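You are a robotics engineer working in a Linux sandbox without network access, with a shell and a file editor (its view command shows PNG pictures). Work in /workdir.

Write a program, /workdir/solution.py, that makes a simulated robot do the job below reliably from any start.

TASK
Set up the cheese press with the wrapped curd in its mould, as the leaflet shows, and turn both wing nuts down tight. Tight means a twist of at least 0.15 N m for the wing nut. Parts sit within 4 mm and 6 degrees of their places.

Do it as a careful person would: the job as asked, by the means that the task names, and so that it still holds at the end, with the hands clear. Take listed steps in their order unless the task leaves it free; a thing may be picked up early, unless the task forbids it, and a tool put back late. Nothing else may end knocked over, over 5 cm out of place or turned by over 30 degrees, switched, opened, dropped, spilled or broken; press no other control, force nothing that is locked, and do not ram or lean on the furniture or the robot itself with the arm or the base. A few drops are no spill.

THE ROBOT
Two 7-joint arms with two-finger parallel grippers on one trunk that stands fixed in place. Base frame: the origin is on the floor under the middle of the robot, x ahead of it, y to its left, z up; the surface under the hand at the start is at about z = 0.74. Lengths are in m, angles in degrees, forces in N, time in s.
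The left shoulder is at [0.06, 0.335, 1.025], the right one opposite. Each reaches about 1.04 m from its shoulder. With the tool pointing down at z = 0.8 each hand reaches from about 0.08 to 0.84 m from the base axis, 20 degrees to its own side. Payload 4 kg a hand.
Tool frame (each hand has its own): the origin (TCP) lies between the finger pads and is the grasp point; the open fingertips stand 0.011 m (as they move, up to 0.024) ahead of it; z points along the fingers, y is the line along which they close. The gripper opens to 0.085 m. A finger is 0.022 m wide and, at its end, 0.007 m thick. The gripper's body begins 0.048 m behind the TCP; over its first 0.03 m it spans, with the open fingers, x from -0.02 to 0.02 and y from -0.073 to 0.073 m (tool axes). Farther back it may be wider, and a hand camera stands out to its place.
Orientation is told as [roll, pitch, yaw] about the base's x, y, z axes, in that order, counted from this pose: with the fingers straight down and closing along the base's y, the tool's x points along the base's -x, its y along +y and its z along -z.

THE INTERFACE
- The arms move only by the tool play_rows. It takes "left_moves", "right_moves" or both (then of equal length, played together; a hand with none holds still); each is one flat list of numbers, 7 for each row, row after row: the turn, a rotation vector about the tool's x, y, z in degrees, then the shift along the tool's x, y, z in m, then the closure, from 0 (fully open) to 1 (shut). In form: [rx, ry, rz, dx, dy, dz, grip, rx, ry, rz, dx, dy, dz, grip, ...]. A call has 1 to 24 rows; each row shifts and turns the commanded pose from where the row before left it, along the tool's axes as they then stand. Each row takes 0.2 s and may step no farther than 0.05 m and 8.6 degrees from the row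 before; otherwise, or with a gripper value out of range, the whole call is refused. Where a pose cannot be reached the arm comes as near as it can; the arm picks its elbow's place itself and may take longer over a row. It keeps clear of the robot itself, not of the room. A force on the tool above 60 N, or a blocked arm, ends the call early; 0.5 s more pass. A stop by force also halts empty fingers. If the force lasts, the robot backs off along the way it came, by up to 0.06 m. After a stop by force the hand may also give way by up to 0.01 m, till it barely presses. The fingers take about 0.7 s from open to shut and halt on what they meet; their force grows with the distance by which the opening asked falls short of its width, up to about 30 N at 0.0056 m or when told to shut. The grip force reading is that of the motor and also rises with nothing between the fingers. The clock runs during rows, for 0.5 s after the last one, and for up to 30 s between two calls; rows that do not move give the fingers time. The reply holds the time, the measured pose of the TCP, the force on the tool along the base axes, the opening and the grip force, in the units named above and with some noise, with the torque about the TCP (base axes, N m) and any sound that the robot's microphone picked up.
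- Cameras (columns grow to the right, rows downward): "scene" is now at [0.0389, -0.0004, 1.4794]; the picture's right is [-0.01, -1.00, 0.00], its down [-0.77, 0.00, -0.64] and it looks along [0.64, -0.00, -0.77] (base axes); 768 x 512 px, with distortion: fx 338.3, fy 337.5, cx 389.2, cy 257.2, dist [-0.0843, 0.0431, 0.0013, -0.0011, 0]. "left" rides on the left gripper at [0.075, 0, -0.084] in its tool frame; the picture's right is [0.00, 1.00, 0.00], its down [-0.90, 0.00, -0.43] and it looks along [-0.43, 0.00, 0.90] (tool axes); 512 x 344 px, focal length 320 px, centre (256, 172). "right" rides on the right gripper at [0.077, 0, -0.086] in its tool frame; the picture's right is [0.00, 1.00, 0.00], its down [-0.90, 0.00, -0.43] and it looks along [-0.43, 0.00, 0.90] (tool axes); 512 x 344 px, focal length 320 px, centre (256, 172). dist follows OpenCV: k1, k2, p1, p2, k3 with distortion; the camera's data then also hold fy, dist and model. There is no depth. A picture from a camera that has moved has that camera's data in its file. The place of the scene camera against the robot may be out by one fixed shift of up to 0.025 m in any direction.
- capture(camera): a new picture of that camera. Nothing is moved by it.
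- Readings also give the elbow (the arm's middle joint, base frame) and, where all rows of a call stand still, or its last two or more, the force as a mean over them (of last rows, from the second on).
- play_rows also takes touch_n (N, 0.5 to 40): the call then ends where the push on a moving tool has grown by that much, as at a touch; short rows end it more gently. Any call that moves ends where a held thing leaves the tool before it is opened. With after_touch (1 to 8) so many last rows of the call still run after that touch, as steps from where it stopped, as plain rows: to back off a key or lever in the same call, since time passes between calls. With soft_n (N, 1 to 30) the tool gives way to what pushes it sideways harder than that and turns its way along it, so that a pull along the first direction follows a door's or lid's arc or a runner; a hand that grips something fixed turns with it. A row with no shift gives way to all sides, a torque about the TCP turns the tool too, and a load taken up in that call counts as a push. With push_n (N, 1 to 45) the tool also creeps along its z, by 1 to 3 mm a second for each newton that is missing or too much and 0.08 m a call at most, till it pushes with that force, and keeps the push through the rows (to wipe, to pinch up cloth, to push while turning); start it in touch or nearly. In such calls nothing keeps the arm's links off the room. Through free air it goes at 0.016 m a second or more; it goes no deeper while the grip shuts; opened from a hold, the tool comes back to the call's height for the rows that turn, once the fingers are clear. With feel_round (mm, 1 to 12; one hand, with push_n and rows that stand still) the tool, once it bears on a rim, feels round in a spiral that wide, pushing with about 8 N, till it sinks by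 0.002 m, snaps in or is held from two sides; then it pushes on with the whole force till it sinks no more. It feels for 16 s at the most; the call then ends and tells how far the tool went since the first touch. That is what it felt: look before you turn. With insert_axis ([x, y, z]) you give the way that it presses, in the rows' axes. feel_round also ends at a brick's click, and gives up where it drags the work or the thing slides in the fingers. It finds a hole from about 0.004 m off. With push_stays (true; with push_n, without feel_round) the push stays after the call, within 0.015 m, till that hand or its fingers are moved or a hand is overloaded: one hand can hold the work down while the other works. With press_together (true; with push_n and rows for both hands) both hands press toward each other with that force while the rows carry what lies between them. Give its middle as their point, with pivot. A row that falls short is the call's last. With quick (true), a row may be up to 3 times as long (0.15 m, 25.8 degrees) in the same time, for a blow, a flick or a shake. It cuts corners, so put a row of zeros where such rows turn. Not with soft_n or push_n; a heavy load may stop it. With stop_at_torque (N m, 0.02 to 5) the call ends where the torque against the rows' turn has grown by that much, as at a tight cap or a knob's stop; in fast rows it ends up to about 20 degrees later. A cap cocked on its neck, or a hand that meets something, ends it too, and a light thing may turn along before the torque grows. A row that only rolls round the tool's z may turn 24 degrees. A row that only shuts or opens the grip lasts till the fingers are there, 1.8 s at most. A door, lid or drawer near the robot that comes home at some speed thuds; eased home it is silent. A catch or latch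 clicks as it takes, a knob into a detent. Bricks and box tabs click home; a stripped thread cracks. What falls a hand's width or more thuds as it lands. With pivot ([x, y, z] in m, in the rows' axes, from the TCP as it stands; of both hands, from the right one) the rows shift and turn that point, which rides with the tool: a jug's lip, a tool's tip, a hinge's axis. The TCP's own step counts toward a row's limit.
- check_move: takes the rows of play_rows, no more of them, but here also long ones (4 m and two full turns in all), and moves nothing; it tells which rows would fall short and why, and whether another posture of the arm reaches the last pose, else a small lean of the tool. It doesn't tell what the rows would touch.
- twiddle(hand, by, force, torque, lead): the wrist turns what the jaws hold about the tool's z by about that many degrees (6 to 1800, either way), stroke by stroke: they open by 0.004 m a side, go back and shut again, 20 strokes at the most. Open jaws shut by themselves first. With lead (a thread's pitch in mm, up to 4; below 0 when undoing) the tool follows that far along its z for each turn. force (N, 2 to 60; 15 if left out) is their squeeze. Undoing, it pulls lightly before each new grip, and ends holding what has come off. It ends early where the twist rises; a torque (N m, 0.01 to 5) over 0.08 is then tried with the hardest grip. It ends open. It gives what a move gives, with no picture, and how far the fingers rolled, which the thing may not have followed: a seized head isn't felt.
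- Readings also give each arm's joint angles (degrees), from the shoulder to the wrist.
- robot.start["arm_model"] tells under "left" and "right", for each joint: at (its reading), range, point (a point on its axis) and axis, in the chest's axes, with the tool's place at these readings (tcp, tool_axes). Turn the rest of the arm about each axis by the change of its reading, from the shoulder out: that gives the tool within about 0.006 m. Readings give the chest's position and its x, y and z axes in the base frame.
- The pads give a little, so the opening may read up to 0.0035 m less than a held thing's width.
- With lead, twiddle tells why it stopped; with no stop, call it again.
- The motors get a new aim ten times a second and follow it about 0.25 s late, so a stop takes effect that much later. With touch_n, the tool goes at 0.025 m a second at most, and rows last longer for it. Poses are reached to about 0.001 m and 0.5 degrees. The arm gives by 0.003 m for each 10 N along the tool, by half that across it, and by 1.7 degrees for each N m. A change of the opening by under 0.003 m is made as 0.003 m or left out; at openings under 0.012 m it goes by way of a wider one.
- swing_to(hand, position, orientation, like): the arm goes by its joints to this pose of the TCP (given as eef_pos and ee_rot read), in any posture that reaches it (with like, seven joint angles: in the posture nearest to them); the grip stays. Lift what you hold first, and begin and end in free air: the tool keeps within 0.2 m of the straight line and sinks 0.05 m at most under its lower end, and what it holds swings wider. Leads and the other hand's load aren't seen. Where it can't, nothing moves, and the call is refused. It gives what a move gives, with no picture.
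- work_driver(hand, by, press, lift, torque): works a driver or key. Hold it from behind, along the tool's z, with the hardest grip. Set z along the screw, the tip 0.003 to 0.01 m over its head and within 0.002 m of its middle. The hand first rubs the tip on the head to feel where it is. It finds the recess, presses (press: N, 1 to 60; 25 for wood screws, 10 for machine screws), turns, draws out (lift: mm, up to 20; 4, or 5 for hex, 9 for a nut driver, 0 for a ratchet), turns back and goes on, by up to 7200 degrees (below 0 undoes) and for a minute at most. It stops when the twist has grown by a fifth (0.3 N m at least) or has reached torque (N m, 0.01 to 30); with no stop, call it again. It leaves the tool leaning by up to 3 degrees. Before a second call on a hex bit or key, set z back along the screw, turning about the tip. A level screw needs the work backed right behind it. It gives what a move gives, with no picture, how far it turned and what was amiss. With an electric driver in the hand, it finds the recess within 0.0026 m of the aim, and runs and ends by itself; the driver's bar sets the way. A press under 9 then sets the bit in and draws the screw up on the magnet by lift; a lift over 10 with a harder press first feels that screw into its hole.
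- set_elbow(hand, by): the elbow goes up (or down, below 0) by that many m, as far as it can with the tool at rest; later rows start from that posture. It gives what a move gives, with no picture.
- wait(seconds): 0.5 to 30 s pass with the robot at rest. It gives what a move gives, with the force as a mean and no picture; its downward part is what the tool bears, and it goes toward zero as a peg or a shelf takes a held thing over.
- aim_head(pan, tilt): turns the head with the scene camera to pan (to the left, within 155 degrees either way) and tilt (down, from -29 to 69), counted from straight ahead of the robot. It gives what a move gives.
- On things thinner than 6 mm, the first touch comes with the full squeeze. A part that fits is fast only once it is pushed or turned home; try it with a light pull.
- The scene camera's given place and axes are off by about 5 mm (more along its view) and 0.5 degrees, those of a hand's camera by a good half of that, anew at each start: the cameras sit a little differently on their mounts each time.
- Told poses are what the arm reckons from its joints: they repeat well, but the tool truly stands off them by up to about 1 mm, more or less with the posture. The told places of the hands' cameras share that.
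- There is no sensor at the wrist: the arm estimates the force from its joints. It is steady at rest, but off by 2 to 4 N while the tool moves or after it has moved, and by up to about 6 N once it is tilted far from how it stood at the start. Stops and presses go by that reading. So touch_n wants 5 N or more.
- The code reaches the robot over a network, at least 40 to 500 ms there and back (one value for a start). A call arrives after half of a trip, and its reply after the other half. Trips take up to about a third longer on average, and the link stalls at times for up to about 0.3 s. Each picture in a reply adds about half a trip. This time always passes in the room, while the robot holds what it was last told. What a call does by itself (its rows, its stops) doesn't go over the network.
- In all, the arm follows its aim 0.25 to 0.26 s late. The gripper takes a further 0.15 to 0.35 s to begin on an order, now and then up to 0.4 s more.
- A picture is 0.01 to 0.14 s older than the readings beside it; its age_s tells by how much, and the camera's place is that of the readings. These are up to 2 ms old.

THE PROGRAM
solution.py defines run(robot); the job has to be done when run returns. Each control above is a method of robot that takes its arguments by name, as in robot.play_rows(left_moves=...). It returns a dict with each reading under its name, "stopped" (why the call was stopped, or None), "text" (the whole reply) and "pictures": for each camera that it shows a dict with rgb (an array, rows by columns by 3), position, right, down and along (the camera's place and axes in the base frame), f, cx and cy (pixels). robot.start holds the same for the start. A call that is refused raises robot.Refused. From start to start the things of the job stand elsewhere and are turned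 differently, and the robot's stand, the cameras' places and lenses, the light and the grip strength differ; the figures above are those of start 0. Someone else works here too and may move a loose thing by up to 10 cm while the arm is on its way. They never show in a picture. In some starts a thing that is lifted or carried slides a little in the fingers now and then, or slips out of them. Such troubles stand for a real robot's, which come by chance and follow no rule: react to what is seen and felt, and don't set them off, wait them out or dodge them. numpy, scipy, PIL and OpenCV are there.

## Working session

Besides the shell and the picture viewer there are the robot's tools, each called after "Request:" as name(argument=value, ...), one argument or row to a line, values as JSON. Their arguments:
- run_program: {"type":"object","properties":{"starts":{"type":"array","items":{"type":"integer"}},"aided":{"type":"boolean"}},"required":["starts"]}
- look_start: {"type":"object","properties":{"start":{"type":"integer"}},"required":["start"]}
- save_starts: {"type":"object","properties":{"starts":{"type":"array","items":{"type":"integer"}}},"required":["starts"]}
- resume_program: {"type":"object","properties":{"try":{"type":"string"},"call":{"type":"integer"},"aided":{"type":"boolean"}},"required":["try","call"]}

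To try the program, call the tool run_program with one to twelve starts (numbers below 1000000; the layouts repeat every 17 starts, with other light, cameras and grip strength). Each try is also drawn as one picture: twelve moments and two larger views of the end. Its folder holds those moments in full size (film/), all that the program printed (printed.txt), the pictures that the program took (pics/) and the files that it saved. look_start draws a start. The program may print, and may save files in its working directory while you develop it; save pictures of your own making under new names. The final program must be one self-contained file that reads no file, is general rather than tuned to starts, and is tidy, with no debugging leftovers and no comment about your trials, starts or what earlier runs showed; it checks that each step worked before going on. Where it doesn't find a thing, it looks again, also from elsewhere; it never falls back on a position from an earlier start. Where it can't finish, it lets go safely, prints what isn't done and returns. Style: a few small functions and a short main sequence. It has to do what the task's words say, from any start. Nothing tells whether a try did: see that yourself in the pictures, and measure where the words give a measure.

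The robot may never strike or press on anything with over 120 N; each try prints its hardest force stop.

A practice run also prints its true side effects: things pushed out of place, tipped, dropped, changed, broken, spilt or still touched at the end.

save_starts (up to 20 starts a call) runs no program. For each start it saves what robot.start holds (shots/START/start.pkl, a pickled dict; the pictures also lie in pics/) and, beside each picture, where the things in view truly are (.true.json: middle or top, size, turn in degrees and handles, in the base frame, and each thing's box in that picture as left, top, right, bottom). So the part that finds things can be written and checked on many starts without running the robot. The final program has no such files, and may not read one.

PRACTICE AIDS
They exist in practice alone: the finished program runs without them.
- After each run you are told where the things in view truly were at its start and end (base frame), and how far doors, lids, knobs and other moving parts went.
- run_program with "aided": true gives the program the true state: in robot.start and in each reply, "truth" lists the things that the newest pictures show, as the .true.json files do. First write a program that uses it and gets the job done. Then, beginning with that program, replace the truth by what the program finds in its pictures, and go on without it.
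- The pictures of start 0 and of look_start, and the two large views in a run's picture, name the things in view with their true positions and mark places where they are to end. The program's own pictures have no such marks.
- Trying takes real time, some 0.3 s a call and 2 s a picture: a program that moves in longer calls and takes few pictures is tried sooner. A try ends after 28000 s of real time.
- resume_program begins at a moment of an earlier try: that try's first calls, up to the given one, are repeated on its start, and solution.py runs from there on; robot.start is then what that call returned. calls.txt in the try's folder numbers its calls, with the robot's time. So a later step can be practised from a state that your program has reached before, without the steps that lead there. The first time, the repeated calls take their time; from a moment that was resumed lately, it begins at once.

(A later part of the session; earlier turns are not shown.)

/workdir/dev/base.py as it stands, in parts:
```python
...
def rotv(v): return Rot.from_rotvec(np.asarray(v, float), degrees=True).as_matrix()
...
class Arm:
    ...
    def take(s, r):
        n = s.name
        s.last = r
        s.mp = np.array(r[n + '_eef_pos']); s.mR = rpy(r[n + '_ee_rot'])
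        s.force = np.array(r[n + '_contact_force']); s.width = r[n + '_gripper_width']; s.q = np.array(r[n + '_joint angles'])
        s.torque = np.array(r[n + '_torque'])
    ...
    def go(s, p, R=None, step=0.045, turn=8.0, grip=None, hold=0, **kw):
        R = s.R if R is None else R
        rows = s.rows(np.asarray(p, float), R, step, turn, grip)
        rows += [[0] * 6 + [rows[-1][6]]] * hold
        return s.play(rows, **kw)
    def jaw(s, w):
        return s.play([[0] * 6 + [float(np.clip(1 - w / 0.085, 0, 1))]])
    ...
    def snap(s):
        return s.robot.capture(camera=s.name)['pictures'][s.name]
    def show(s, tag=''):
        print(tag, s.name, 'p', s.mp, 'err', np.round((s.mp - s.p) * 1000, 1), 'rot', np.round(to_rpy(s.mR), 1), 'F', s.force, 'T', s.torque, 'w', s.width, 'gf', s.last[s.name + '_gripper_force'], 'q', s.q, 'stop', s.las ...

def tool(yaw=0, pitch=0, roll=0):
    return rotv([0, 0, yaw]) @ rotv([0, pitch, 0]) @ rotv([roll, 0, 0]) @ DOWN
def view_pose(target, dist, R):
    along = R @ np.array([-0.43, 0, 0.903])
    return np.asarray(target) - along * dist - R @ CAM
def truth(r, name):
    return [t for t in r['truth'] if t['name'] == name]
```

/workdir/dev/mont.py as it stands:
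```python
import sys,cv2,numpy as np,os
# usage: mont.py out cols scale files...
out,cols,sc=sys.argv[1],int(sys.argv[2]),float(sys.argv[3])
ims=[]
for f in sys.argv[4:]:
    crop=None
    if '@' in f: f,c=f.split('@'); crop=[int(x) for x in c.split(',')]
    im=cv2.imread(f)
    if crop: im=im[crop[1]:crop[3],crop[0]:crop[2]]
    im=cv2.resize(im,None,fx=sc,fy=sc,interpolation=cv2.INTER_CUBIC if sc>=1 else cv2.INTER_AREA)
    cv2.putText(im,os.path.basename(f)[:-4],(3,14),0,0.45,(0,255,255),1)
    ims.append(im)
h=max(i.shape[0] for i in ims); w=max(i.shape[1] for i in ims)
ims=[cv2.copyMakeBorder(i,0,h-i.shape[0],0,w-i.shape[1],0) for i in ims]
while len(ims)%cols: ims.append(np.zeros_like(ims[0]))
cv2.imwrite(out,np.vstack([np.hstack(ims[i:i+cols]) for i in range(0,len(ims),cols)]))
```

View /tmp/b.png

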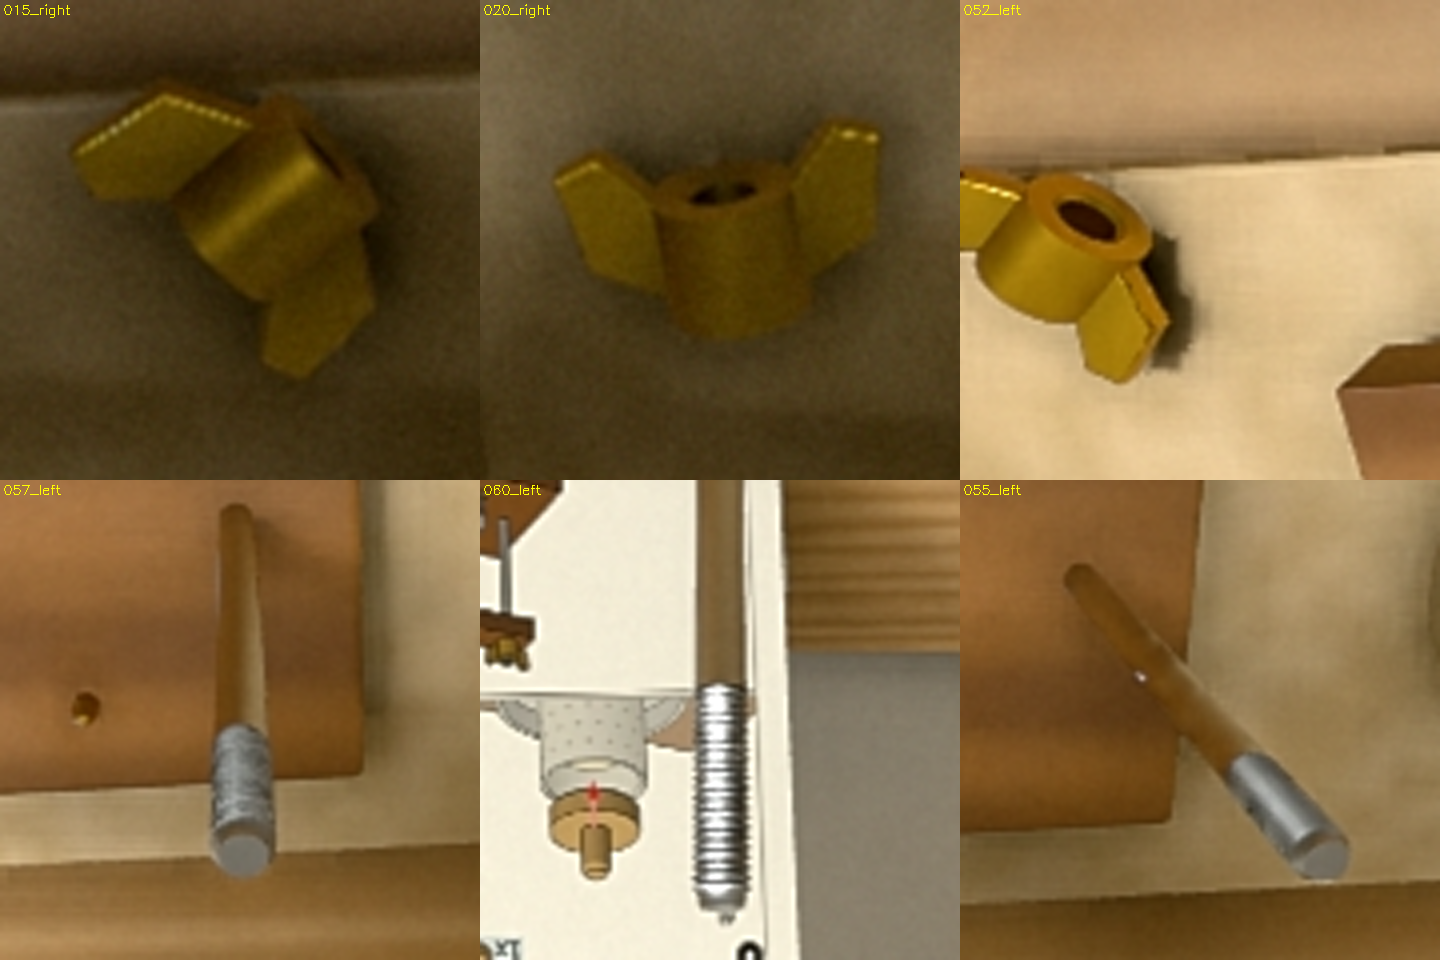

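```bash
cd /workdir; cat > dev/geo.py <<'EOF'
import json,cv2,numpy as np
def load(path):
    d=json.load(open(path+'.json')); 
    for k in ('position','right','down','along'): d[k]=np.array(d[k])
    d['rgb']=cv2.imread(path+'.png')[:,:,::-1].copy(); return d
def ray(p,uv):
    v=p['along']+p['right']*(uv[0]-p['cx'])/p['f']+p['down']*(uv[1]-p['cy'])/p['f']; return v/np.linalg.norm(v)
def tri(obs):
    A=np.zeros((3,3));b=np.zeros(3)
    for p,uv in obs:
        d=ray(p,uv);M=np.eye(3)-np.outer(d,d);A+=M;b+=M@p['position']
    return np.linalg.solve(A,b)
def onz(p,uv,z):
    d=ray(p,uv);return p['position']+d*(z-p['position'][2])/d[2]
EOF
python3 - <<'EOF'
import sys; sys.path.insert(0,'/workdir/dev')
from geo import *
np.set_printoptions(precision=4,suppress=True)
P='/workdir/runs/003_start0/pics/'
a,b,c,d,e=[load(P+n) for n in ('055_left','057_left','060_left','062_left','052_left')]
print('peg',tri([(a,(204,77)),(b,(107,80)),(c,(78,100)),(d,(190,174))]))
print('peg',tri([(a,(301,71)),(b,(211,74)),(c,(200,95)),(d,(313,169))]))
print('peg',tri([(a,(215,163)),(b,(132,172)),(c,(127,170)),(d,(211,225))]))
print('peg',tri([(a,(296,159)),(b,(222,166)),(c,(220,167)),(d,(305,223))]))
print('rod top',tri([(a,(402,185)),(b,(260.5,204))]), onz(a,(110,200),.913), onz(a,(402,185),.913))
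print('thread start',tri([(a,(379,161)),(b,(260.5,173)),(c,(260,275))]))
print('rod foot',tri([(a,(340,114)),(b,(259,119)),(c,(259,130)),(d,(356,197))]))
print('base corner',tri([(a,(375,38)),(b,(289,38)),(c,(299,50)),(d,(420,139))]))
print('bar holes',tri([(e,(131,188)),(d,(82,91))]),tri([(e,(379,175)),(d,(405,76))]))
EOF
P=runs/003_start0/pics; python3 dev/mont.py /tmp/b.png 3 2.3 $P/037_left.png@145,65,365,275 $P/057_left.png@300,20,512,210 $P/060_left.png@330,40,512,200 $P/041_left.png@170,90,350,250 $P/047_left.png@170,100,350,250 $P/060_left.png@50,70,250,190
```

```text
peg [ 0.6002 -0.0611  0.7764]
peg [0.5957 0.0199 0.776 ]
peg [ 0.6798 -0.0558  0.7761]
peg [0.6751 0.0237 0.776 ]
rod top [0.6348 0.0584 0.9042] [ 0.6386 -0.0919  0.913 ] [0.63   0.0538 0.913 ]
thread start [0.6313 0.0572 0.8805]
rod foot [0.6321 0.0574 0.7748]
base corner [0.57   0.0803 0.7699]
bar holes [ 0.5191 -0.0944  0.7871] [0.509  0.0418 0.7904]
```

View /tmp/b.png

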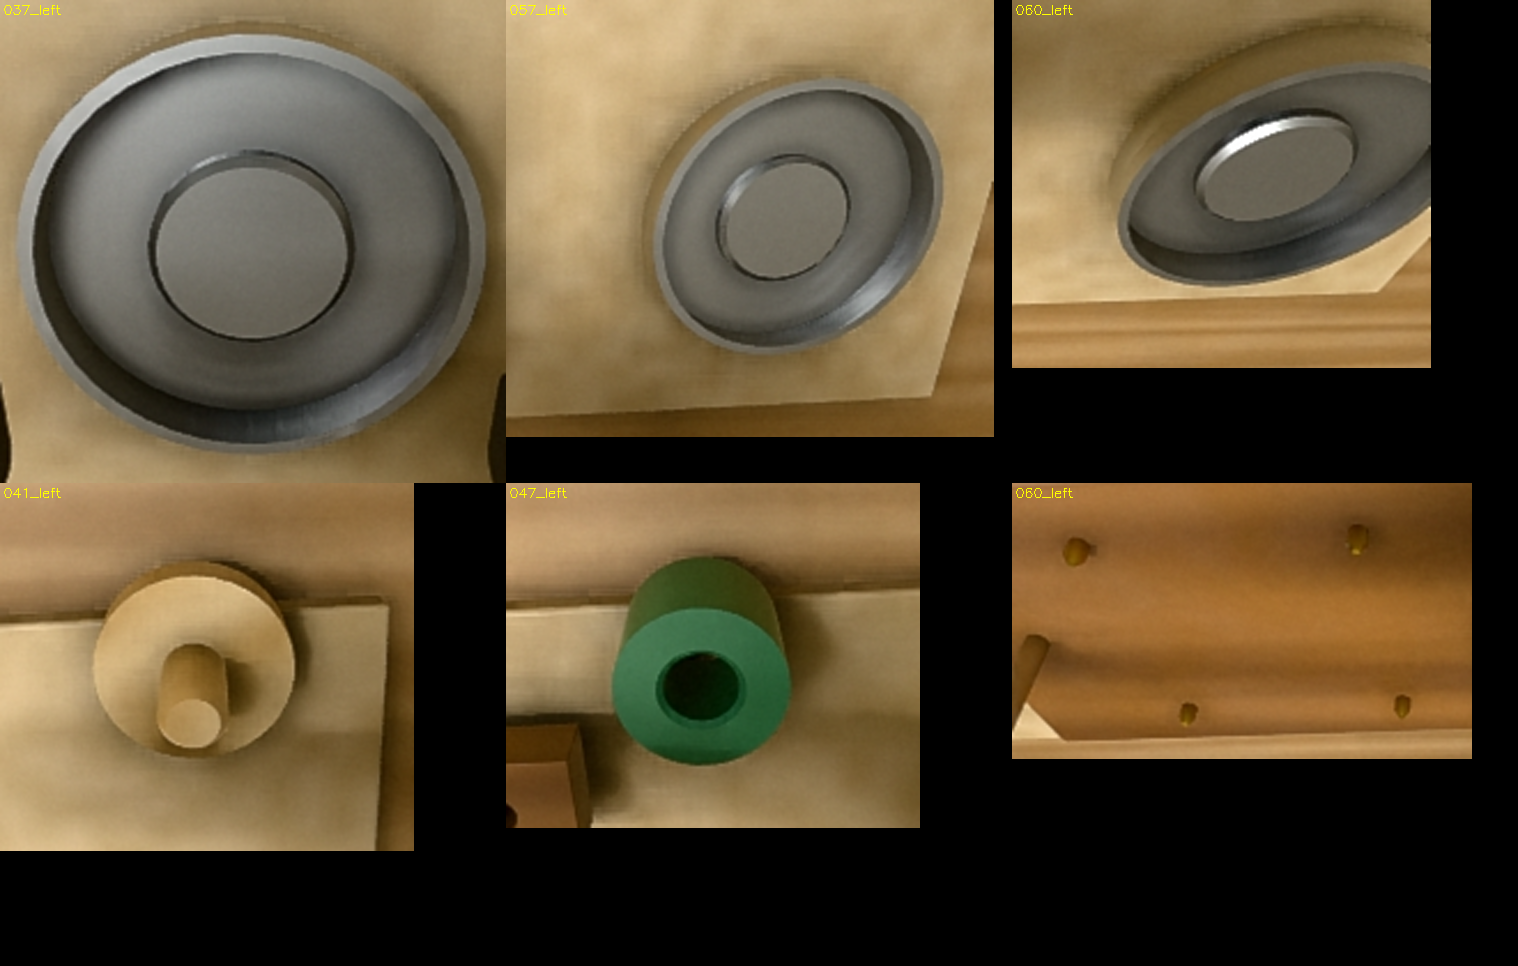

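```bash
cd /workdir/dev && cat >> base.py <<'EOF'
def tip(w): return 0.011 + np.sqrt(0.0575**2 - (w / 2 - 0.0055)**2) - 0.044
def tr(robot, name, i=0):
    r = robot.capture(camera='scene'); return truth(r, name)[i]
EOF
cat > e2.py <<'EOF'
def run(robot):
    L, Rr = Arm(robot, 'left'), Arm(robot, 'right')
    T = robot.start
    c = lambda n, i=0: np.array(truth(T, n)[i]['centre'])
    b = c('cheese press base'); by = truth(T, 'cheese press base')[0]['yaw'] + 90
    up = np.array([0, 0, 1.0])
    # calibration views
    for A, home in ((L, [0.45, 0.3, 1.05]), (Rr, [0.45, -0.3, 1.05])):
        for yaw, pitch, d in ((0, 0, 0.3), (0, -15, 0.3), (60, 0, 0.32), (120, 0, 0.3), (180, 0, 0.36), (180, 0, 0.3), (90, 0, 0.3), (0, 0, 0.4)):
            R = tool(yaw, pitch)
            p = view_pose([b[0], b[1], 0.80], d, R); p[2] = max(p[2], 0.96)
            if yaw == 180: p[0] -= 0.04
            A.go(p, R, hold=1); A.show('cal'); A.snap()
        A.go(home, tool())
    def place(A, xy, z_from, z_to, R, tag):
        A.go([A.p[0], A.p[1], z_from]); A.snap()
        A.go([xy[0], xy[1], z_from], R, hold=1); A.show(tag + ' over'); A.snap()
        r = A.go([xy[0], xy[1], z_to], touch_n=6); A.show(tag + ' down'); A.snap()
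    # dish
    d = c('drip dish'); R = tool(by + 90); yv = np.array([-np.cos(np.radians(by)), -np.sin(np.radians(by)), 0])
    g = d + 0.0525 * yv
    L.go([g[0], g[1], 0.95], R, grip=0.75); L.go([g[0], g[1], 0.84]); L.snap(); L.go([g[0], g[1], 0.7545 + 0.0244], touch_n=6); L.show('dish at')
    L.jaw(0); L.show('dish grip'); L.snap()
    g2 = b + 0.0525 * yv
    place(L, g2, 0.83, 0.785, R, 'dish')
    L.jaw(0.02); L.go(L.p + 0.06 * up); L.snap(); L.go([L.p[0], L.p[1], 0.97]); L.go([0.45, 0.3, 1.0], tool(0), grip=0)
    print(tr(robot, 'drip dish'))
    # mould
    m = c('cheese mould'); R = tool(by + 45)
    Rr.go([m[0], m[1], 0.97], R); Rr.go([m[0], m[1], 0.87]); Rr.snap(); Rr.go([m[0], m[1], 0.815 - 0.025 + tip(0.059)], hold=1)
    Rr.jaw(0.055); Rr.show('mould grip'); Rr.snap()
    Rr.go([m[0], m[1], 0.98]); Rr.go([b[0], b[1], 0.98]); Rr.snap()
    place(Rr, b, 0.88, 0.82, R, 'mould')
    Rr.jaw(0.07); Rr.go([b[0], b[1], 0.90]); Rr.snap(); Rr.go([b[0], b[1], 0.98])
    print(tr(robot, 'cheese mould'))
    m = c('wrapped curd')
    Rr.go([m[0], m[1], 0.97], R, grip=0); Rr.go([m[0], m[1], 0.84]); Rr.snap(); Rr.go([m[0], m[1], 0.789 - 0.012 + tip(0.049)], hold=1)
    for w in (0.056, 0.052, 0.0485):
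        Rr.jaw(w); Rr.show('curd grip %.4f' % w)
    Rr.snap()
    Rr.go([m[0], m[1], 0.81]); print(tr(robot, 'wrapped curd')); Rr.show('lifted')
EOF
cat base.py e2.py > ../solution.py
```

```text
(no output)
```

Request:
run_program(
  starts=[0],
  aided=true,
)

```text
start 0: the program ran to its end; ended at 104 s after 82 calls; force stops 2, the hardest at 73 N; side effects: none; picture: runs/004_start0/film.png
truly, at the start (base frame, m): cheese press base middle [0.632, -0.018, 0.831], turned -87.0 degrees; drip dish middle [0.63, 0.207, 0.758], turned -87.0 degrees; cheese mould middle [0.662, -0.192, 0.782], turned -87.0 degrees; wrapped curd middle [0.495, -0.312, 0.769], turned -176.0 degrees; wooden follower middle [0.468, 0.231, 0.769], turned -164.0 degrees; push block middle [0.473, 0.105, 0.766], turned -175.0 degrees; pressing bar middle [0.518, -0.025, 0.768], turned -87.0 degrees; wing nut middle [0.494, -0.175, 0.758], turned 42.0 degrees; wing nut middle [0.637, -0.291, 0.758], turned -81.0 degrees; teal t-shirt middle [0.608, -0.589, 0.775], its own corners (two of the hem, then the upper outer ends) [[0.633, -0.649, 0.741], [0.586, -0.599, 0.741], [0.619, -0.483, 0.741], [0.648, -0.565, 0.741]], the middle of its top edge [0.63, -0.573, 0.817], 17% lying open; cheese press parts board middle [0.603, -0.02, 0.749], turned -87.0 degrees
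truly, at the end (base frame, m): cheese press base middle [0.642, -0.004, 0.831], turned -82.0 degrees; drip dish middle [0.63, 0.21, 0.758], turned -87.0 degrees; cheese mould middle [0.663, -0.189, 0.782], turned -87.0 degrees; wrapped curd middle [0.497, -0.31, 0.769], turned -176.0 degrees; wooden follower middle [0.468, 0.233, 0.769], turned -164.0 degrees; push block middle [0.474, 0.107, 0.766], turned -175.0 degrees; pressing bar middle [0.518, -0.022, 0.768], turned -87.0 degrees; wing nut middle [0.492, -0.174, 0.758], turned 42.0 degrees; wing nut middle [0.638, -0.285, 0.758], turned -81.0 degrees; teal t-shirt middle [0.608, -0.589, 0.775], its own corners (two of the hem, then the upper outer ends) [[0.633, -0.649, 0.741], [0.586, -0.599, 0.741], [0.619, -0.483, 0.741], [0.648, -0.565, 0.741]], the middle of its top edge [0.63, -0.573, 0.817], 17% lying open; cheese press parts board middle [0.603, -0.017, 0.749], turned -87.0 degrees; cheese press leaflet middle [0.893, -0.125, 0.873], turned -86.0 degrees
 [ 0.3 -1.2 -0.1] rot [ 0.2  0.2 93.2] F [-0.1  0.1  1.5] T [ 0.06 -0.2  -0.04] w 0.0 gf 24.3 q [  9.9  76.8 -83.1  58.4  74.9  91.   19.1] stop None t 53.1
dish down left p [ 0.5794 -0.0221  0.7992] err [0. 0. 0.] rot [ 0.3  0.1 93.1] F [0.7 0.2 0.3] T [ 0.   -0.11 -0.06] w 0.0 gf 24.4 q [  9.6  79.3 -82.4  59.9  76.7  88.8  18.2] stop stopped in row 1 (left hand): the force on the tool changed by as much as was asked; the commanded pose now lies on the row's line, as far along as the tool got t 56.0
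{'name': 'drip dish', 'centre': [0.63, 0.21, 0.758], 'size': [0.108, 0.108, 0.018], 'yaw': -87.0, 'tilt': 0, 'foot_top_z': [0.749, 0.767]}
mould grip right p [ 0.5699 -0.2636  0.7694] err [0. 0. 0.] rot [ 0.  -1.6 10.2] F [-2.1 -2.1  3.7] T [ 0.14 -0.13 -0.11] w 0.0529 gf 0.2 q [-29.2  85.3 -91.3  92.1  86.5  90.3 127.3] stop stopped in row 1 (right hand): the held thing left the tool; the commanded pose is now the measured one t 72.6
mould over right p [ 0.6326 -0.018   0.8777] err [ 0.6  0.  -2.3] rot [ 0.   0.  48.1] F [0.5 0.2 0.7] T [ 0.14 -0.06 -0.16] w 0.0559 gf 0.0 q [  9.   75.9 -88.7  46.9  78.8  98.7 171.5] stop None t 82.7
mould down right p [ 0.6319 -0.0181  0.818 ] err [-0.1 -0.1 -2. ] rot [ 0.  0. 48.] F [ 0.3 -0.8  1. ] T [ 0.1  -0.24 -0.01] w 0.0559 gf 0.1 q [  7.5  80.5 -87.3  51.5  80.9  93.8 169. ] stop None t 86.2
{'name': 'cheese mould', 'centre': [0.663, -0.189, 0.782], 'size': [0.059, 0.059, 0.066], 'yaw': -87.0, 'tilt': 0, 'foot_top_z': [0.749, 0.815]}
curd grip 0.0560 right p [ 0.4949 -0.3128  0.7782] err [ -0.1  -0.8 -20.1] rot [-0.  -0.1 48. ] F [ 0.7 -0.7  0.7] T [ 0.12 -0.11  0.07] w 0.0559 gf 0.0 q [-39.2  84.7 -93.8 106.6  83.9  92.  160.3] stop None t 99.5
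curd grip 0.0520 right p [ 0.4949 -0.3129  0.7782] err [ -0.1  -0.9 -20.1] rot [-0.  -0.1 48. ] F [ 0.6 -0.7  0.7] T [ 0.14 -0.12  0.07] w 0.0522 gf 0.1 q [-39.2  84.7 -93.8 106.6  83.9  92.  160.3] stop None t 101.0
curd grip 0.0485 right p [ 0.4949 -0.3128  0.7782] err [ -0.1  -0.8 -20.1] rot [-0.  -0.1 48. ] F [ 0.3 -0.2  0.8] T [ 0.13 -0.11  0.06] w 0.0488 gf 0.4 q [-39.2  84.7 -93.8 106.6  83.9  92.  160.3] stop None t 102.4
{'name': 'wrapped curd', 'centre': [0.497, -0.31, 0.769], 'size': [0.049, 0.049, 0.04], 'yaw': -176.0, 'tilt': 0, 'foot_top_z': [0.749, 0.789]}
lifted right p [ 0.4947 -0.313   0.7902] err [ -0.3  -1.  -19.8] rot [-0.  -0.1 48. ] F [ 0.8  0.3 -0.5] T [ 0.04  0.16 -0.02] w 0.0488 gf 0.0 q [-39.3  83.4 -94.6 106.3  82.4  92.5 160.5] stop None t 103.9
```

```bash
cd /workdir; ls runs; cut -c1-230 $(ls -d runs/* | tail -1)/printed.txt
```

```text
002_start7
003_start0
004_start0
cal left p [ 0.5787 -0.0172  0.9847] err [-0.3  0.8 -1.2] rot [ 0.1  0.1 -0. ] F [ 0.3 -0.3  1.4] T [ 0.08 -0.04  0.03] w 0.0851 gf 0.0 q [ 23.5  50.7 -31.   44.2  23.5  89.7 135.5] stop None t 2.0
cal left p [ 0.5318 -0.0175  0.966 ] err [-0.9  0.5  0.2] rot [  0.  -15.2   0.1] F [1.6 2.  0.8] T [-0.16  0.1  -0.12] w 0.0851 gf 0.0 q [ 25.5  36.2 -28.3  77.1  31.2  62.7 119.5] stop None t 3.9
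cal left p [ 0.6007 -0.0707  1.0033] err [-0.5  0.6 -0.7] rot [ 0.   0.3 60.2] F [ 0.7 -0.5  0.4] T [ 0.05 -0.06 -0.04] w 0.0851 gf 0.0 q [ 34.9  62.9 -18.   10.3  16.4 107.2  81.6] stop None t 6.9
cal left p [ 0.6087 -0.0698  1.0006] err [-49.8  -5.9  14.7] rot [-0.2  0.3 68.9] F [-0.6 -0.6  0.8] T [ 0.1  -0.16 -0.05] w 0.0851 gf 0.1 q [ 35.7  66.8 -16.9   1.5  16.4 111.4  74.9] stop None t 8.5
cal left p [ 0.6097 -0.0681  1.003 ] err [-61.1 -50.1 -37.1] rot [-0.4  0.2 72. ] F [-0.2  0.   1. ] T [ 0.11 -0.13 -0.09] w 0.0851 gf 0.1 q [ 35.6  66.6 -16.7   1.6  16.5 111.5  71.9] stop None t 9.9
cal left p [ 0.6179 -0.0436  0.9481] err [-27.1 -25.6 -37.8] rot [-0.3  0.1 71.9] F [-0.7 -0.2  1. ] T [ 0.22 -0.16 -0.1 ] w 0.0851 gf 0.0 q [ 31.   58.1 -11.1  30.7   9.4  91.2  71.4] stop None t 11.9
cal left p [ 0.5722 -0.0148  0.9489] err [-59.8  56.2 -37. ] rot [ -0.2  -0.6 -18.2] F [ 1.2 -1.5 -0.4] T [ 0.33  0.06 -0.13] w 0.0851 gf 0.1 q [ 22.5  49.5 -29.   53.1  21.9  81.2 152.6] stop None t 15.6
cal left p [0.6028 0.0146 0.9837] err [ 66.8  32.6 -92.5] rot [ -0.   -0.5 -53.3] F [ 0.2 -0.3  1.3] T [ 0.07  0.01 -0.18] w 0.0851 gf 0.2 q [  11.5   70.2 -100.3   43.5   83.2  110.7  175.3] stop None t 18.4
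cal right p [ 0.5748 -0.0813  0.9902] err [ -4.2 -63.3   4.3] rot [ 0.8 -0.2 -0.1] F [ -5.  -31.1   4.6] T [ 1.53 -0.33  0.8 ] w 0.0807 gf 0.0 q [  1.5  49.5 -59.4  60.9  40.5  88.  129.7] stop None t 22.7
cal right p [ 0.5252 -0.0654  0.9701] err [ -7.5 -47.4   4.3] rot [  0.1 -14.8  -0.1] F [ 0.5 -1.   0.1] T [-0.05 -0.02  0.27] w 0.0851 gf 0.1 q [  0.3  38.1 -58.3  88.   47.6  66.5 111.7] stop None t 24.6
cal right p [ 0.5892 -0.1165  1.0059] err [-12.  -45.2   1.9] rot [-0.5 -0.6 57.1] F [0.6 0.1 0.6] T [-0.04 -0.15 -0.14] w 0.0851 gf 0.1 q [  -2.4   71.7 -112.1   59.2   84.9  117.3  175.5] stop None t 28.1
cal right p [ 0.5883 -0.1167  1.005 ] err [-70.2 -52.8  19.1] rot [-0.5 -0.6 57.1] F [0.8 0.4 0.7] T [-0.14 -0.14 -0.19] w 0.0851 gf 0.1 q [  -2.5   71.7 -112.    59.6   84.8  117.2  175.2] stop None t 29.4
cal right p [ 0.5881 -0.1164  1.0049] err [-82.7 -98.4 -35.2] rot [-0.9 -0.9 57.6] F [0.5 0.5 0.1] T [-0.1  -0.23 -0.18] w 0.0851 gf 0.1 q [  -2.7   71.7 -112.1   60.4   84.9  116.9  175.3] stop None t 30.7
cal right p [ 0.6023 -0.0939  0.9512] err [-42.7 -75.9 -34.7] rot [-0.6 -1.  57.6] F [ 0.5 -1.8  0.7] T [ 0.24 -0.1   0.06] w 0.0851 gf 0.1 q [  -1.7   74.9 -106.3   61.    84.7  110.3  175.2] stop None t 32.4
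cal right p [ 0.5522 -0.057   0.9461] err [-79.8  14.  -39.8] rot [  3.1  -2.1 -29.9] F [-33.2 -17.8  -5.8] T [ 1.3  -2.21  1.06] w 0.0833 gf 0.1 q [ -3.1  63.3 -87.5  72.7  66.3  92.8  80. ] stop None t 36.1
cal right p [ 0.5556 -0.0513  0.9486] err [  19.6  -33.3 -127.6] rot [  2.7  -2.1 -35.2] F [-36.  -14.4 -10.3] T [ 0.71 -2.22  1.18] w 0.0825 gf 0.1 q [ -1.4  63.3 -86.9  70.6  66.6  93.9  75.3] stop None t 37.5
dish at left p [ 0.6134 -0.1103  0.8275] err [0. 0. 0.] rot [-2.6 -4.7 40.7] F [0.  0.7 2.3] T [ 0.14 -0.04 -0.07] w 0.0215 gf 0.0 q [ 26.   79.4 -81.7  35.5  82.3  92.2  78.6] stop stopped in row 1 (left hand): the force on the t
dish grip left p [ 0.6137 -0.1115  0.8275] err [ 0.3 -1.2  0. ] rot [-2.8 -4.5 40.7] F [0.8 0.1 0.6] T [ 0.11  0.07 -0.12] w 0.0 gf 23.9 q [ 25.9  79.4 -81.8  35.5  82.2  92.1  78.6] stop None t 49.2
dish over left p [ 0.5799 -0.0219  0.8299] err [ 0.3 -1.2 -0.1] rot [ 0.2  0.2 93.2] F [-0.1  0.1  1.5] T [ 0.06 -0.2  -0.04] w 0.0 gf 24.3 q [  9.9  76.8 -83.1  58.4  74.9  91.   19.1] stop None t 53.1
dish down left p [ 0.5794 -0.0221  0.7992] err [0. 0. 0.] rot [ 0.3  0.1 93.1] F [0.7 0.2 0.3] T [ 0.   -0.11 -0.06] w 0.0 gf 24.4 q [  9.6  79.3 -82.4  59.9  76.7  88.8  18.2] stop stopped in row 1 (left hand): the force on the t
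{'name': 'drip dish', 'centre': [0.63, 0.21, 0.758], 'size': [0.108, 0.108, 0.018], 'yaw': -87.0, 'tilt': 0, 'foot_top_z': [0.749, 0.767]}
mould grip right p [ 0.5699 -0.2636  0.7694] err [0. 0. 0.] rot [ 0.  -1.6 10.2] F [-2.1 -2.1  3.7] T [ 0.14 -0.13 -0.11] w 0.0529 gf 0.2 q [-29.2  85.3 -91.3  92.1  86.5  90.3 127.3] stop stopped in row 1 (right hand): the held t
mould over right p [ 0.6326 -0.018   0.8777] err [ 0.6  0.  -2.3] rot [ 0.   0.  48.1] F [0.5 0.2 0.7] T [ 0.14 -0.06 -0.16] w 0.0559 gf 0.0 q [  9.   75.9 -88.7  46.9  78.8  98.7 171.5] stop None t 82.7
mould down right p [ 0.6319 -0.0181  0.818 ] err [-0.1 -0.1 -2. ] rot [ 0.  0. 48.] F [ 0.3 -0.8  1. ] T [ 0.1  -0.24 -0.01] w 0.0559 gf 0.1 q [  7.5  80.5 -87.3  51.5  80.9  93.8 169. ] stop None t 86.2
{'name': 'cheese mould', 'centre': [0.663, -0.189, 0.782], 'size': [0.059, 0.059, 0.066], 'yaw': -87.0, 'tilt': 0, 'foot_top_z': [0.749, 0.815]}
curd grip 0.0560 right p [ 0.4949 -0.3128  0.7782] err [ -0.1  -0.8 -20.1] rot [-0.  -0.1 48. ] F [ 0.7 -0.7  0.7] T [ 0.12 -0.11  0.07] w 0.0559 gf 0.0 q [-39.2  84.7 -93.8 106.6  83.9  92.  160.3] stop None t 99.5
curd grip 0.0520 right p [ 0.4949 -0.3129  0.7782] err [ -0.1  -0.9 -20.1] rot [-0.  -0.1 48. ] F [ 0.6 -0.7  0.7] T [ 0.14 -0.12  0.07] w 0.0522 gf 0.1 q [-39.2  84.7 -93.8 106.6  83.9  92.  160.3] stop None t 101.0
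curd grip 0.0485 right p [ 0.4949 -0.3128  0.7782] err [ -0.1  -0.8 -20.1] rot [-0.  -0.1 48. ] F [ 0.3 -0.2  0.8] T [ 0.13 -0.11  0.06] w 0.0488 gf 0.4 q [-39.2  84.7 -93.8 106.6  83.9  92.  160.3] stop None t 102.4
{'name': 'wrapped curd', 'centre': [0.497, -0.31, 0.769], 'size': [0.049, 0.049, 0.04], 'yaw': -176.0, 'tilt': 0, 'foot_top_z': [0.749, 0.789]}
lifted right p [ 0.4947 -0.313   0.7902] err [ -0.3  -1.  -19.8] rot [-0.  -0.1 48. ] F [ 0.8  0.3 -0.5] T [ 0.04  0.16 -0.02] w 0.0488 gf 0.0 q [-39.3  83.4 -94.6 106.3  82.4  92.5 160.5] stop None t 103.9
```

```bash
cd /workdir
cd dev && cat >> base.py <<'EOF'
class Kin:
    def __init__(s, start, name):
        m = start['arm_model'][name]
        s.at = np.array(m['at']); s.lo, s.hi = np.array(m['range']).T
        C = np.array(start['chest axes']).T; o = np.array(start['chest position'])
        s.pt = np.array(m['point']) @ C.T + o; s.ax = np.array(m['axis']) @ C.T
        s.ax /= np.linalg.norm(s.ax, axis=1)[:, None]
        s.tcp = C @ m['tcp'] + o; s.R0 = C @ np.array(m['tool_axes']).T
    def fk(s, q):
        R, t = np.eye(3), np.zeros(3); pts, axs = [], []
        Q = Rot.from_rotvec(s.ax * (q - s.at)[:, None], degrees=True).as_matrix()
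        for i in range(7):
            pts.append(R @ s.pt[i] + t); axs.append(R @ s.ax[i])
            t = t + R @ (s.pt[i] - Q[i] @ s.pt[i]); R = R @ Q[i]
        return R @ s.tcp + t, R @ s.R0, np.array(pts), np.array(axs)
    def ik(s, p, R, q0, q3=-40):
        q = np.array(q0, float)
        for it in range(80):
            pp, RR, pts, axs = s.fk(q)
            e = np.r_[p - pp, 0.3 * Rot.from_matrix(R @ RR.T).as_rotvec(), 0.05 * np.radians(q3 - q[2])]
            if np.linalg.norm(e) < 1e-4: break
            J = np.vstack([np.cross(axs, pp - pts).T, 0.3 * axs.T, 0.05 * np.eye(7)[2]])
            dq = np.degrees(np.linalg.solve(J.T @ J + 1e-4 * np.eye(7), J.T @ e))
            q = q + dq * min(1, 20 / np.abs(dq).max())
            q[3] = max(q[3], 5)
        q[6] = (q[6] + 180) % 360 - 180
        return q, np.linalg.norm(e[:6])
EOF
python3 - <<'EOF'
import sys; sys.path.insert(0,'/workdir/dev')
from base import *
import json
np.set_printoptions(precision=3,suppress=True,linewidth=150)
s=pickle.load(open('/workdir/shots/0/start.pkl','rb'))
K=Kin(s,'right')
print(K.fk(np.array([-12.5,52.6,-54.5,98.4,50.4,57.1,118.8]))[:2])
for p,R in (([.36,0,.9],tool(0)),([.36,0,.9],tool(-135)),([.36,0,.78],tool(-135)),([.36,0,.9],tool(-90,90)),([.36,0,.9],tool(-135,90)),([.36,0,.9],tool(180,90)),([.8,-.2,.81],tool(0,-20)),([.8,-.2,.81],tool(180,20))):
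    print(p,R[:,2],R[:,0],K.ik(np.array(p),R,K.at))
# table edge
for i in range(17):
    s=pickle.load(open(f'/workdir/shots/{i}/start.pkl','rb')); c=s['pictures']['scene']
    xs=np.arange(0.1,0.42,0.002); out=[]
    for y in (0.15,0,-0.15):
        P=np.c_[xs,0*xs+y,0*xs+.74]-c['position']; Q=P@np.array([c['right'],c['down'],c['along']]).T
        uv=cv2.projectPoints(Q,np.zeros(3),np.zeros(3),np.array([[c['f'],0,c['cx']],[0,c['fy'],c['cy']],[0,0,1]]),c['dist'])[0][:,0]
        v=cv2.remap(cv2.GaussianBlur(c['rgb'][:,:,0].astype('f'),(0,0),1),uv[:,:1].astype('f'),uv[:,1:].astype('f'),1,borderMode=1)[:,0]
        g=v[3:]-v[:-3]; g[xs[3:]<0.21]=0; out.append(xs[np.argmax(g)+2])
    t={o['name']:o for o in json.load(open(f'/workdir/shots/{i}/pics/000_scene.true.json'))['things']}
    print(i,np.array(out),'board front',round(t['cheese press parts board']['centre'][0]-.13,3),t['cheese press parts board']['yaw'], t['teal t-shirt']['centre'])
EOF
```

```text
(array([ 0.505, -0.174,  0.808]), array([[-1.   , -0.002, -0.002],
       [-0.002,  1.   , -0.002],
       [ 0.002, -0.002, -1.   ]]))
[0.36, 0, 0.9] [ 0.  0. -1.] [-1.  0.  0.] (array([ 21.334,  33.729, -40.036,  98.275,  25.112,  57.28 , 109.53 ]), np.float64(3.992324063515513e-05))
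[0.36, 0, 0.9] [ 0.  0. -1.] [0.707 0.707 0.   ] (array([ 21.375,  33.725, -39.986,  98.259,  25.083,  57.278, -25.45 ]), np.float64(8.497329736587058e-06))
[0.36, 0, 0.78] [ 0.  0. -1.] [0.707 0.707 0.   ] (array([ 22.061,  47.428, -39.974, 104.888,  42.911,  44.002, -40.368]), np.float64(6.241753244731544e-06))
[0.36, 0, 0.9] [-0.  1. -0.] [-0.  0.  1.] (array([ -27.138,   77.126,  -40.018,  128.979,  -87.314,   48.385, -164.537]), np.float64(3.0386992899579406e-06))
[0.36, 0, 0.9] [ 0.707  0.707 -0.   ] [0. 0. 1.] (array([  16.275,  104.187,  -40.087,  154.85 , -134.228,  135.04 ,  -97.6  ]), np.float64(4.627382953731125e-05))
[0.36, 0, 0.9] [ 1. -0. -0.] [ 0. -0.  1.] (array([  61.538,   75.616,  -39.968,  123.799, -260.895,  130.592,  173.948]), np.float64(4.9518014310901174e-05))
[0.8, -0.2, 0.81] [ 0.342  0.    -0.94 ] [-0.94   0.    -0.342] (array([ -2.987,  65.75 , -40.016,  54.641,  50.916,  53.907, 143.343]), np.float64(2.7201666295355162e-05))
[0.8, -0.2, 0.81] [ 0.342 -0.    -0.94 ] [ 0.94  -0.     0.342] (array([ -2.973,  65.75 , -39.997,  54.63 ,  50.9  ,  53.902, -36.654]), np.float64(2.9980494990461906e-05))
0 [0.24 0.24 0.24] board front 0.473 -87.0 [0.608, -0.589, 0.775]
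1 [0.234 0.236 0.236] board front 0.485 -89.0 [0.609, -0.489, 0.775]
2 [0.22  0.222 0.222] board front 0.48 -93.0 [0.608, -0.539, 0.775]Traceback (most recent call last):
  File "<stdin>", line 20, in <module>
KeyError: 'teal t-shirt'
```

```bash
cd /workdir/dev; python3 - <<'EOF'
import sys; sys.path.insert(0,'/workdir/dev')
from base import *
import json
np.set_printoptions(precision=3,suppress=True,linewidth=150)
for i in range(17):
    s=pickle.load(open(f'/workdir/shots/{i}/start.pkl','rb')); c=s['pictures']['scene']
    xs=np.arange(0.1,0.42,0.002); out=[]
    for y in (0.15,0,-0.15):
        P=np.c_[xs,0*xs+y,0*xs+.74]-c['position']; Q=P@np.array([c['right'],c['down'],c['along']]).T
        uv=cv2.projectPoints(Q,np.zeros(3),np.zeros(3),np.array([[c['f'],0,c['cx']],[0,c['fy'],c['cy']],[0,0,1]]),c['dist'])[0][:,0]
        v=cv2.remap(cv2.GaussianBlur(c['rgb'][:,:,0].astype('f'),(0,0),1),uv[:,:1].astype('f'),uv[:,1:].astype('f'),1,borderMode=1)[:,0]
        g=v[3:]-v[:-3]; g[xs[3:]<0.21]=0; out.append(xs[np.argmax(g)+2])
    t={o['name']:o for o in json.load(open(f'/workdir/shots/{i}/pics/000_scene.true.json'))['things']}
    print(i,np.array(out),'board front',round(t['cheese press parts board']['centre'][0]-.13,3),t['cheese press parts board']['yaw'], [s['pictures'][k]['f'] for k in ('left','right')], 'dist' in s['pictures']['left'])
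EOF
cat > e3.py <<'EOF'
def run(robot):
    np.set_printoptions(precision=4, suppress=True, linewidth=200)
    L, Rr = Arm(robot, 'left'), Arm(robot, 'right')
    T = robot.start
    c = lambda n, i=0: np.array(truth(T, n)[i]['centre'])
    b = c('cheese press base'); by = truth(T, 'cheese press base')[0]['yaw'] + 90
    u = rotv([0, 0, by])[:, 1]
    L.go([0.4, 0.4, 1.0]); L.show('a')
    for k in range(2):
        L.take(robot.wait(seconds=0.7)); L.show('wait')
    for d in ([.001, 0, 0], [.001, 0, 0], [-.001, 0, 0], [0, .0005, 0], [0, .0005, 0], [0, -.001, 0], [0, 0, -.001]):
        L.go(L.p + d); L.show(str(d))
    print(robot.check_move(left_moves=[0, 0, 0, -0.3, 0, 0, 0, 0, 0, 0, -0.3, 0, 0, 0])['text'])
    print({k: v for k, v in robot.check_move(left_moves=[0, 0, -90, -0.1, 0, 0, 0]).items() if k != 'truth'})
    rod = b - 0.076 * u
    R = tool(by)
    Rr.go([rod[0], rod[1], 0.96], R, grip=0.6); Rr.snap()
    Rr.go([rod[0], rod[1], 0.895], hold=1); Rr.show('at rod'); Rr.snap()
    Rr.jaw(0); Rr.show('grip')
    Rr.go(Rr.p + [0, 0, 0.05], step=0.01, hold=2); Rr.show('lift'); print(tr(robot, 'cheese press base')); Rr.snap()
    Rr.go([0.35, -0.076, Rr.p[2]], tool(0), step=0.02, hold=2); Rr.show('carry'); print(tr(robot, 'cheese press base'))
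    Rr.go([0.35, -0.076, 0.88], touch_n=9); Rr.show('down'); print(tr(robot, 'cheese press base'))
    Rr.jaw(0.04); Rr.go(Rr.p + [0, 0, 0.09]); print(tr(robot, 'cheese press base'))
    Rr.go([0.4, -0.4, 1.0], grip=0)
    b = np.array(tr(robot, 'cheese press base')['centre'])
    for A, sg in ((L, 1), (Rr, -1)):
        for yaw, pitch, d in ((0, 0, 0.28), (0, -15, 0.3), (60, 0, 0.32), (120, 15, 0.3), (180, 0, 0.36), (180, -15, 0.28), (240, 0, 0.3), (90, 0, 0.3), (0, 10, 0.4)):
            R = tool(yaw * sg, pitch)
            p = view_pose([b[0], b[1], 0.80], d, R); p[2] = max(p[2], 0.96)
            A.go(p, R, hold=1); A.show('cal'); A.snap()
        A.go([0.4, 0.4 * sg, 1.0], tool())
EOF
cat base.py e3.py > ../solution.py
```

```text
0 [0.24 0.24 0.24] board front 0.473 -87.0 [320.5, 320.5] False
1 [0.234 0.236 0.236] board front 0.485 -89.0 [320.5, 320.5] False
2 [0.22  0.222 0.222] board front 0.48 -93.0 [320.5, 320.5] False
3 [0.214 0.212 0.212] board front 0.47 -90.0 [320.5, 320.5] False
4 [0.292 0.29  0.292] board front 0.527 -88.0 [320.5, 320.5] False
5 [0.226 0.226 0.226] board front 0.474 -91.0 [320.5, 320.5] False
6 [0.232 0.232 0.232] board front 0.468 -90.0 [320.5, 320.5] False
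7 [0.228 0.228 0.23 ] board front 0.464 -94.0 [320.5, 320.5] False
8 [0.23  0.232 0.232] board front 0.467 -86.0 [320.5, 320.5] False
9 [0.234 0.234 0.234] board front 0.475 -90.0 [320.5, 320.5] False
10 [0.222 0.222 0.222] board front 0.476 -91.0 [320.5, 320.5] False
11 [0.284 0.282 0.284] board front 0.525 -90.0 [320.5, 320.5] False
12 [0.222 0.22  0.22 ] board front 0.48 -91.0 [320.5, 320.5] False
13 [0.284 0.284 0.282] board front 0.539 -91.0 [320.5, 320.5] False
14 [0.288 0.288 0.288] board front 0.525 -90.0 [320.5, 320.5] False
15 [0.272 0.272 0.272] board front 0.532 -91.0 [320.5, 320.5] False
16 [0.272 0.274 0.274] board front 0.525 -90.0 [320.5, 320.5] False
```

Request:
run_program(
  starts=[0],
  aided=true,
)

```text
start 0: the program ran to its end; ended at 95 s after 67 calls; force stops 0; side effects: none; picture: runs/005_start0/film.png
truly, at the start (base frame, m): cheese press base middle [0.632, -0.018, 0.831], turned -87.0 degrees; drip dish middle [0.63, 0.207, 0.758], turned -87.0 degrees; cheese mould middle [0.662, -0.192, 0.782], turned -87.0 degrees; wrapped curd middle [0.495, -0.312, 0.769], turned -176.0 degrees; wooden follower middle [0.468, 0.231, 0.769], turned -164.0 degrees; push block middle [0.473, 0.105, 0.766], turned -175.0 degrees; pressing bar middle [0.518, -0.025, 0.768], turned -87.0 degrees; wing nut middle [0.494, -0.175, 0.758], turned 42.0 degrees; wing nut middle [0.637, -0.291, 0.758], turned -81.0 degrees; teal t-shirt middle [0.608, -0.589, 0.775], its own corners (two of the hem, then the upper outer ends) [[0.633, -0.649, 0.741], [0.586, -0.599, 0.741], [0.619, -0.483, 0.741], [0.648, -0.565, 0.741]], the middle of its top edge [0.63, -0.573, 0.817], 17% lying open; cheese press parts board middle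 [0.603, -0.02, 0.749], turned -87.0 degrees
truly, at the end (base frame, m): cheese press base middle [0.348, 0.002, 0.822], turned -88.0 degrees; drip dish middle [0.63, 0.207, 0.758], turned -87.0 degrees; cheese mould middle [0.662, -0.192, 0.782], turned -87.0 degrees; wrapped curd middle [0.495, -0.312, 0.769], turned -176.0 degrees; wooden follower middle [0.468, 0.231, 0.769], turned -164.0 degrees; push block middle [0.473, 0.105, 0.766], turned -175.0 degrees; pressing bar middle [0.518, -0.025, 0.768], turned -87.0 degrees; wing nut middle [0.491, -0.177, 0.758], turned 42.0 degrees; wing nut middle [0.638, -0.293, 0.758], turned -81.0 degrees; teal t-shirt middle [0.608, -0.589, 0.775], its own corners (two of the hem, then the upper outer ends) [[0.633, -0.649, 0.741], [0.586, -0.599, 0.741], [0.619, -0.483, 0.741], [0.648, -0.565, 0.741]], the middle of its top edge [0.63, -0.573, 0.817], 17% lying open
 0.35 -0.29 -0.22] w 0.0851 gf 0.0 q [ 28.7  39.1 -13.   69.2  -1.6  84.  -39.5] stop None t 50.3
cal left p [0.3747 0.0484 0.9866] err [0.2 0.5 0.7] rot [   0.1   -0.1 -119.7] F [-0.5  0.8  1.1] T [-0.03 -0.22 -0.07] w 0.0851 gf 0.1 q [  43.    18.6    1.9   95.3   -0.8   66.  -101.1] stop None t 53.1
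cal left p [ 0.3483 -0.0503  0.9866] err [0.3 0.7 0.7] rot [-0.2 -0.1 90.1] F [ 1.8  0.9 -0.5] T [ 0.01  0.13 -0.02] w 0.0851 gf 0.1 q [ 33.2  29.1 -31.2  83.6  15.6  71.6  23.7] stop None t 58.2
cal left p [0.3013 0.0025 1.0895] err [-0.1  0.5  0.8] rot [-0.2  9.8  0.4] F [-1.  -1.7 -0.2] T [ 0.47 -0.34 -0.13] w 0.0851 gf 0.1 q [ 11.2  28.1 -61.2  76.9  15.1  91.9 109.7] stop None t 61.9
cal right p [0.3031 0.005  0.9667] err [-0.5  3.  -1.1] rot [-0.7 -0.1 -0.1] F [ 0.  -1.3  0.9] T [ 0.08 -0.18  0.2 ] w 0.0851 gf 0.0 q [ 13.6  32.8 -63.1  97.   31.2  70.5  95.6] stop None t 67.9
cal right p [0.2484 0.0045 0.9652] err [-0.3  2.5 -0.6] rot [ -0.4 -15.2   0.2] F [-0.9  0.9  1.1] T [ 0.03 -0.15  0.16] w 0.0851 gf 0.0 q [ 27.9  21.9 -58.2 109.5  38.4  63.1  76.9] stop None t 69.5
cal right p [0.316  0.0588 1.0028] err [-1.2  3.5 -1.2] rot [ -0.3  -0.4 -60.2] F [-0.1 -0.9  0.2] T [ 0.29 -0.32 -0.32] w 0.0851 gf 0.1 q [ 29.4  30.1 -44.1  83.3  21.3  75.6  44.8] stop None t 72.4
cal right p [0.3493 0.0077 0.993 ] err [-0.2  3.  -0.3] rot [   0.2   14.4 -119.8] F [-0.8 -0.1  0.4] T [ 0.04 -0.34  0.04] w 0.0851 gf 0.2 q [ 21.   15.1 -32.7 104.    8.3  49.1   3.7] stop None t 75.3
cal right p [0.4265 0.0052 1.0399] err [-0.3  3.2 -0.2] rot [   0.3   -0.  -179.8] F [-0.6 -0.9  0.3] T [-0.06 -0.29  0.01] w 0.0851 gf 0.1 q [ 32.9  27.5 -16.   72.6   7.6  81.1 -48.2] stop None t 78.2
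cal right p [0.4336 0.0044 0.9595] err [-0.7  2.4 -0.5] rot [  0.3 -14.9 180. ] F [0.7 0.5 0.1] T [-0.13  0.09  0.06] w 0.0851 gf 0.1 q [ 27.8  40.2 -16.9  68.    1.1  84.4 -42.2] stop None t 79.9
cal right p [ 0.3739 -0.0409  0.9859] err [-0.6  3.   0. ] rot [  0.1   0.3 120.1] F [1.1 0.2 0.1] T [ 0.15  0.   -0.15] w 0.0851 gf 0.0 q [  40.4   19.6   -3.2   94.2    1.5   66.5 -103.9] stop None t 82.8
cal right p [0.3477 0.0584 0.9851] err [-0.3  3.4 -0.8] rot [  0.2  -0.6 -90.2] F [-0.8 -1.   0.8] T [ 0.03 -0.23  0.  ] w 0.0851 gf 0.2 q [ 30.8  31.7 -37.9  82.1  20.1  73.4  19.4] stop None t 87.8
cal right p [0.3005 0.0059 1.0882] err [-0.9  3.9 -0.5] rot [-0.4 10.  -0.3] F [ 1.  -0.2  0.6] T [ 0.07  0.08 -0.12] w 0.0851 gf 0.0 q [ 11.2  32.1 -67.3  75.3  19.7  93.9 104.8] stop None t 91.5
```

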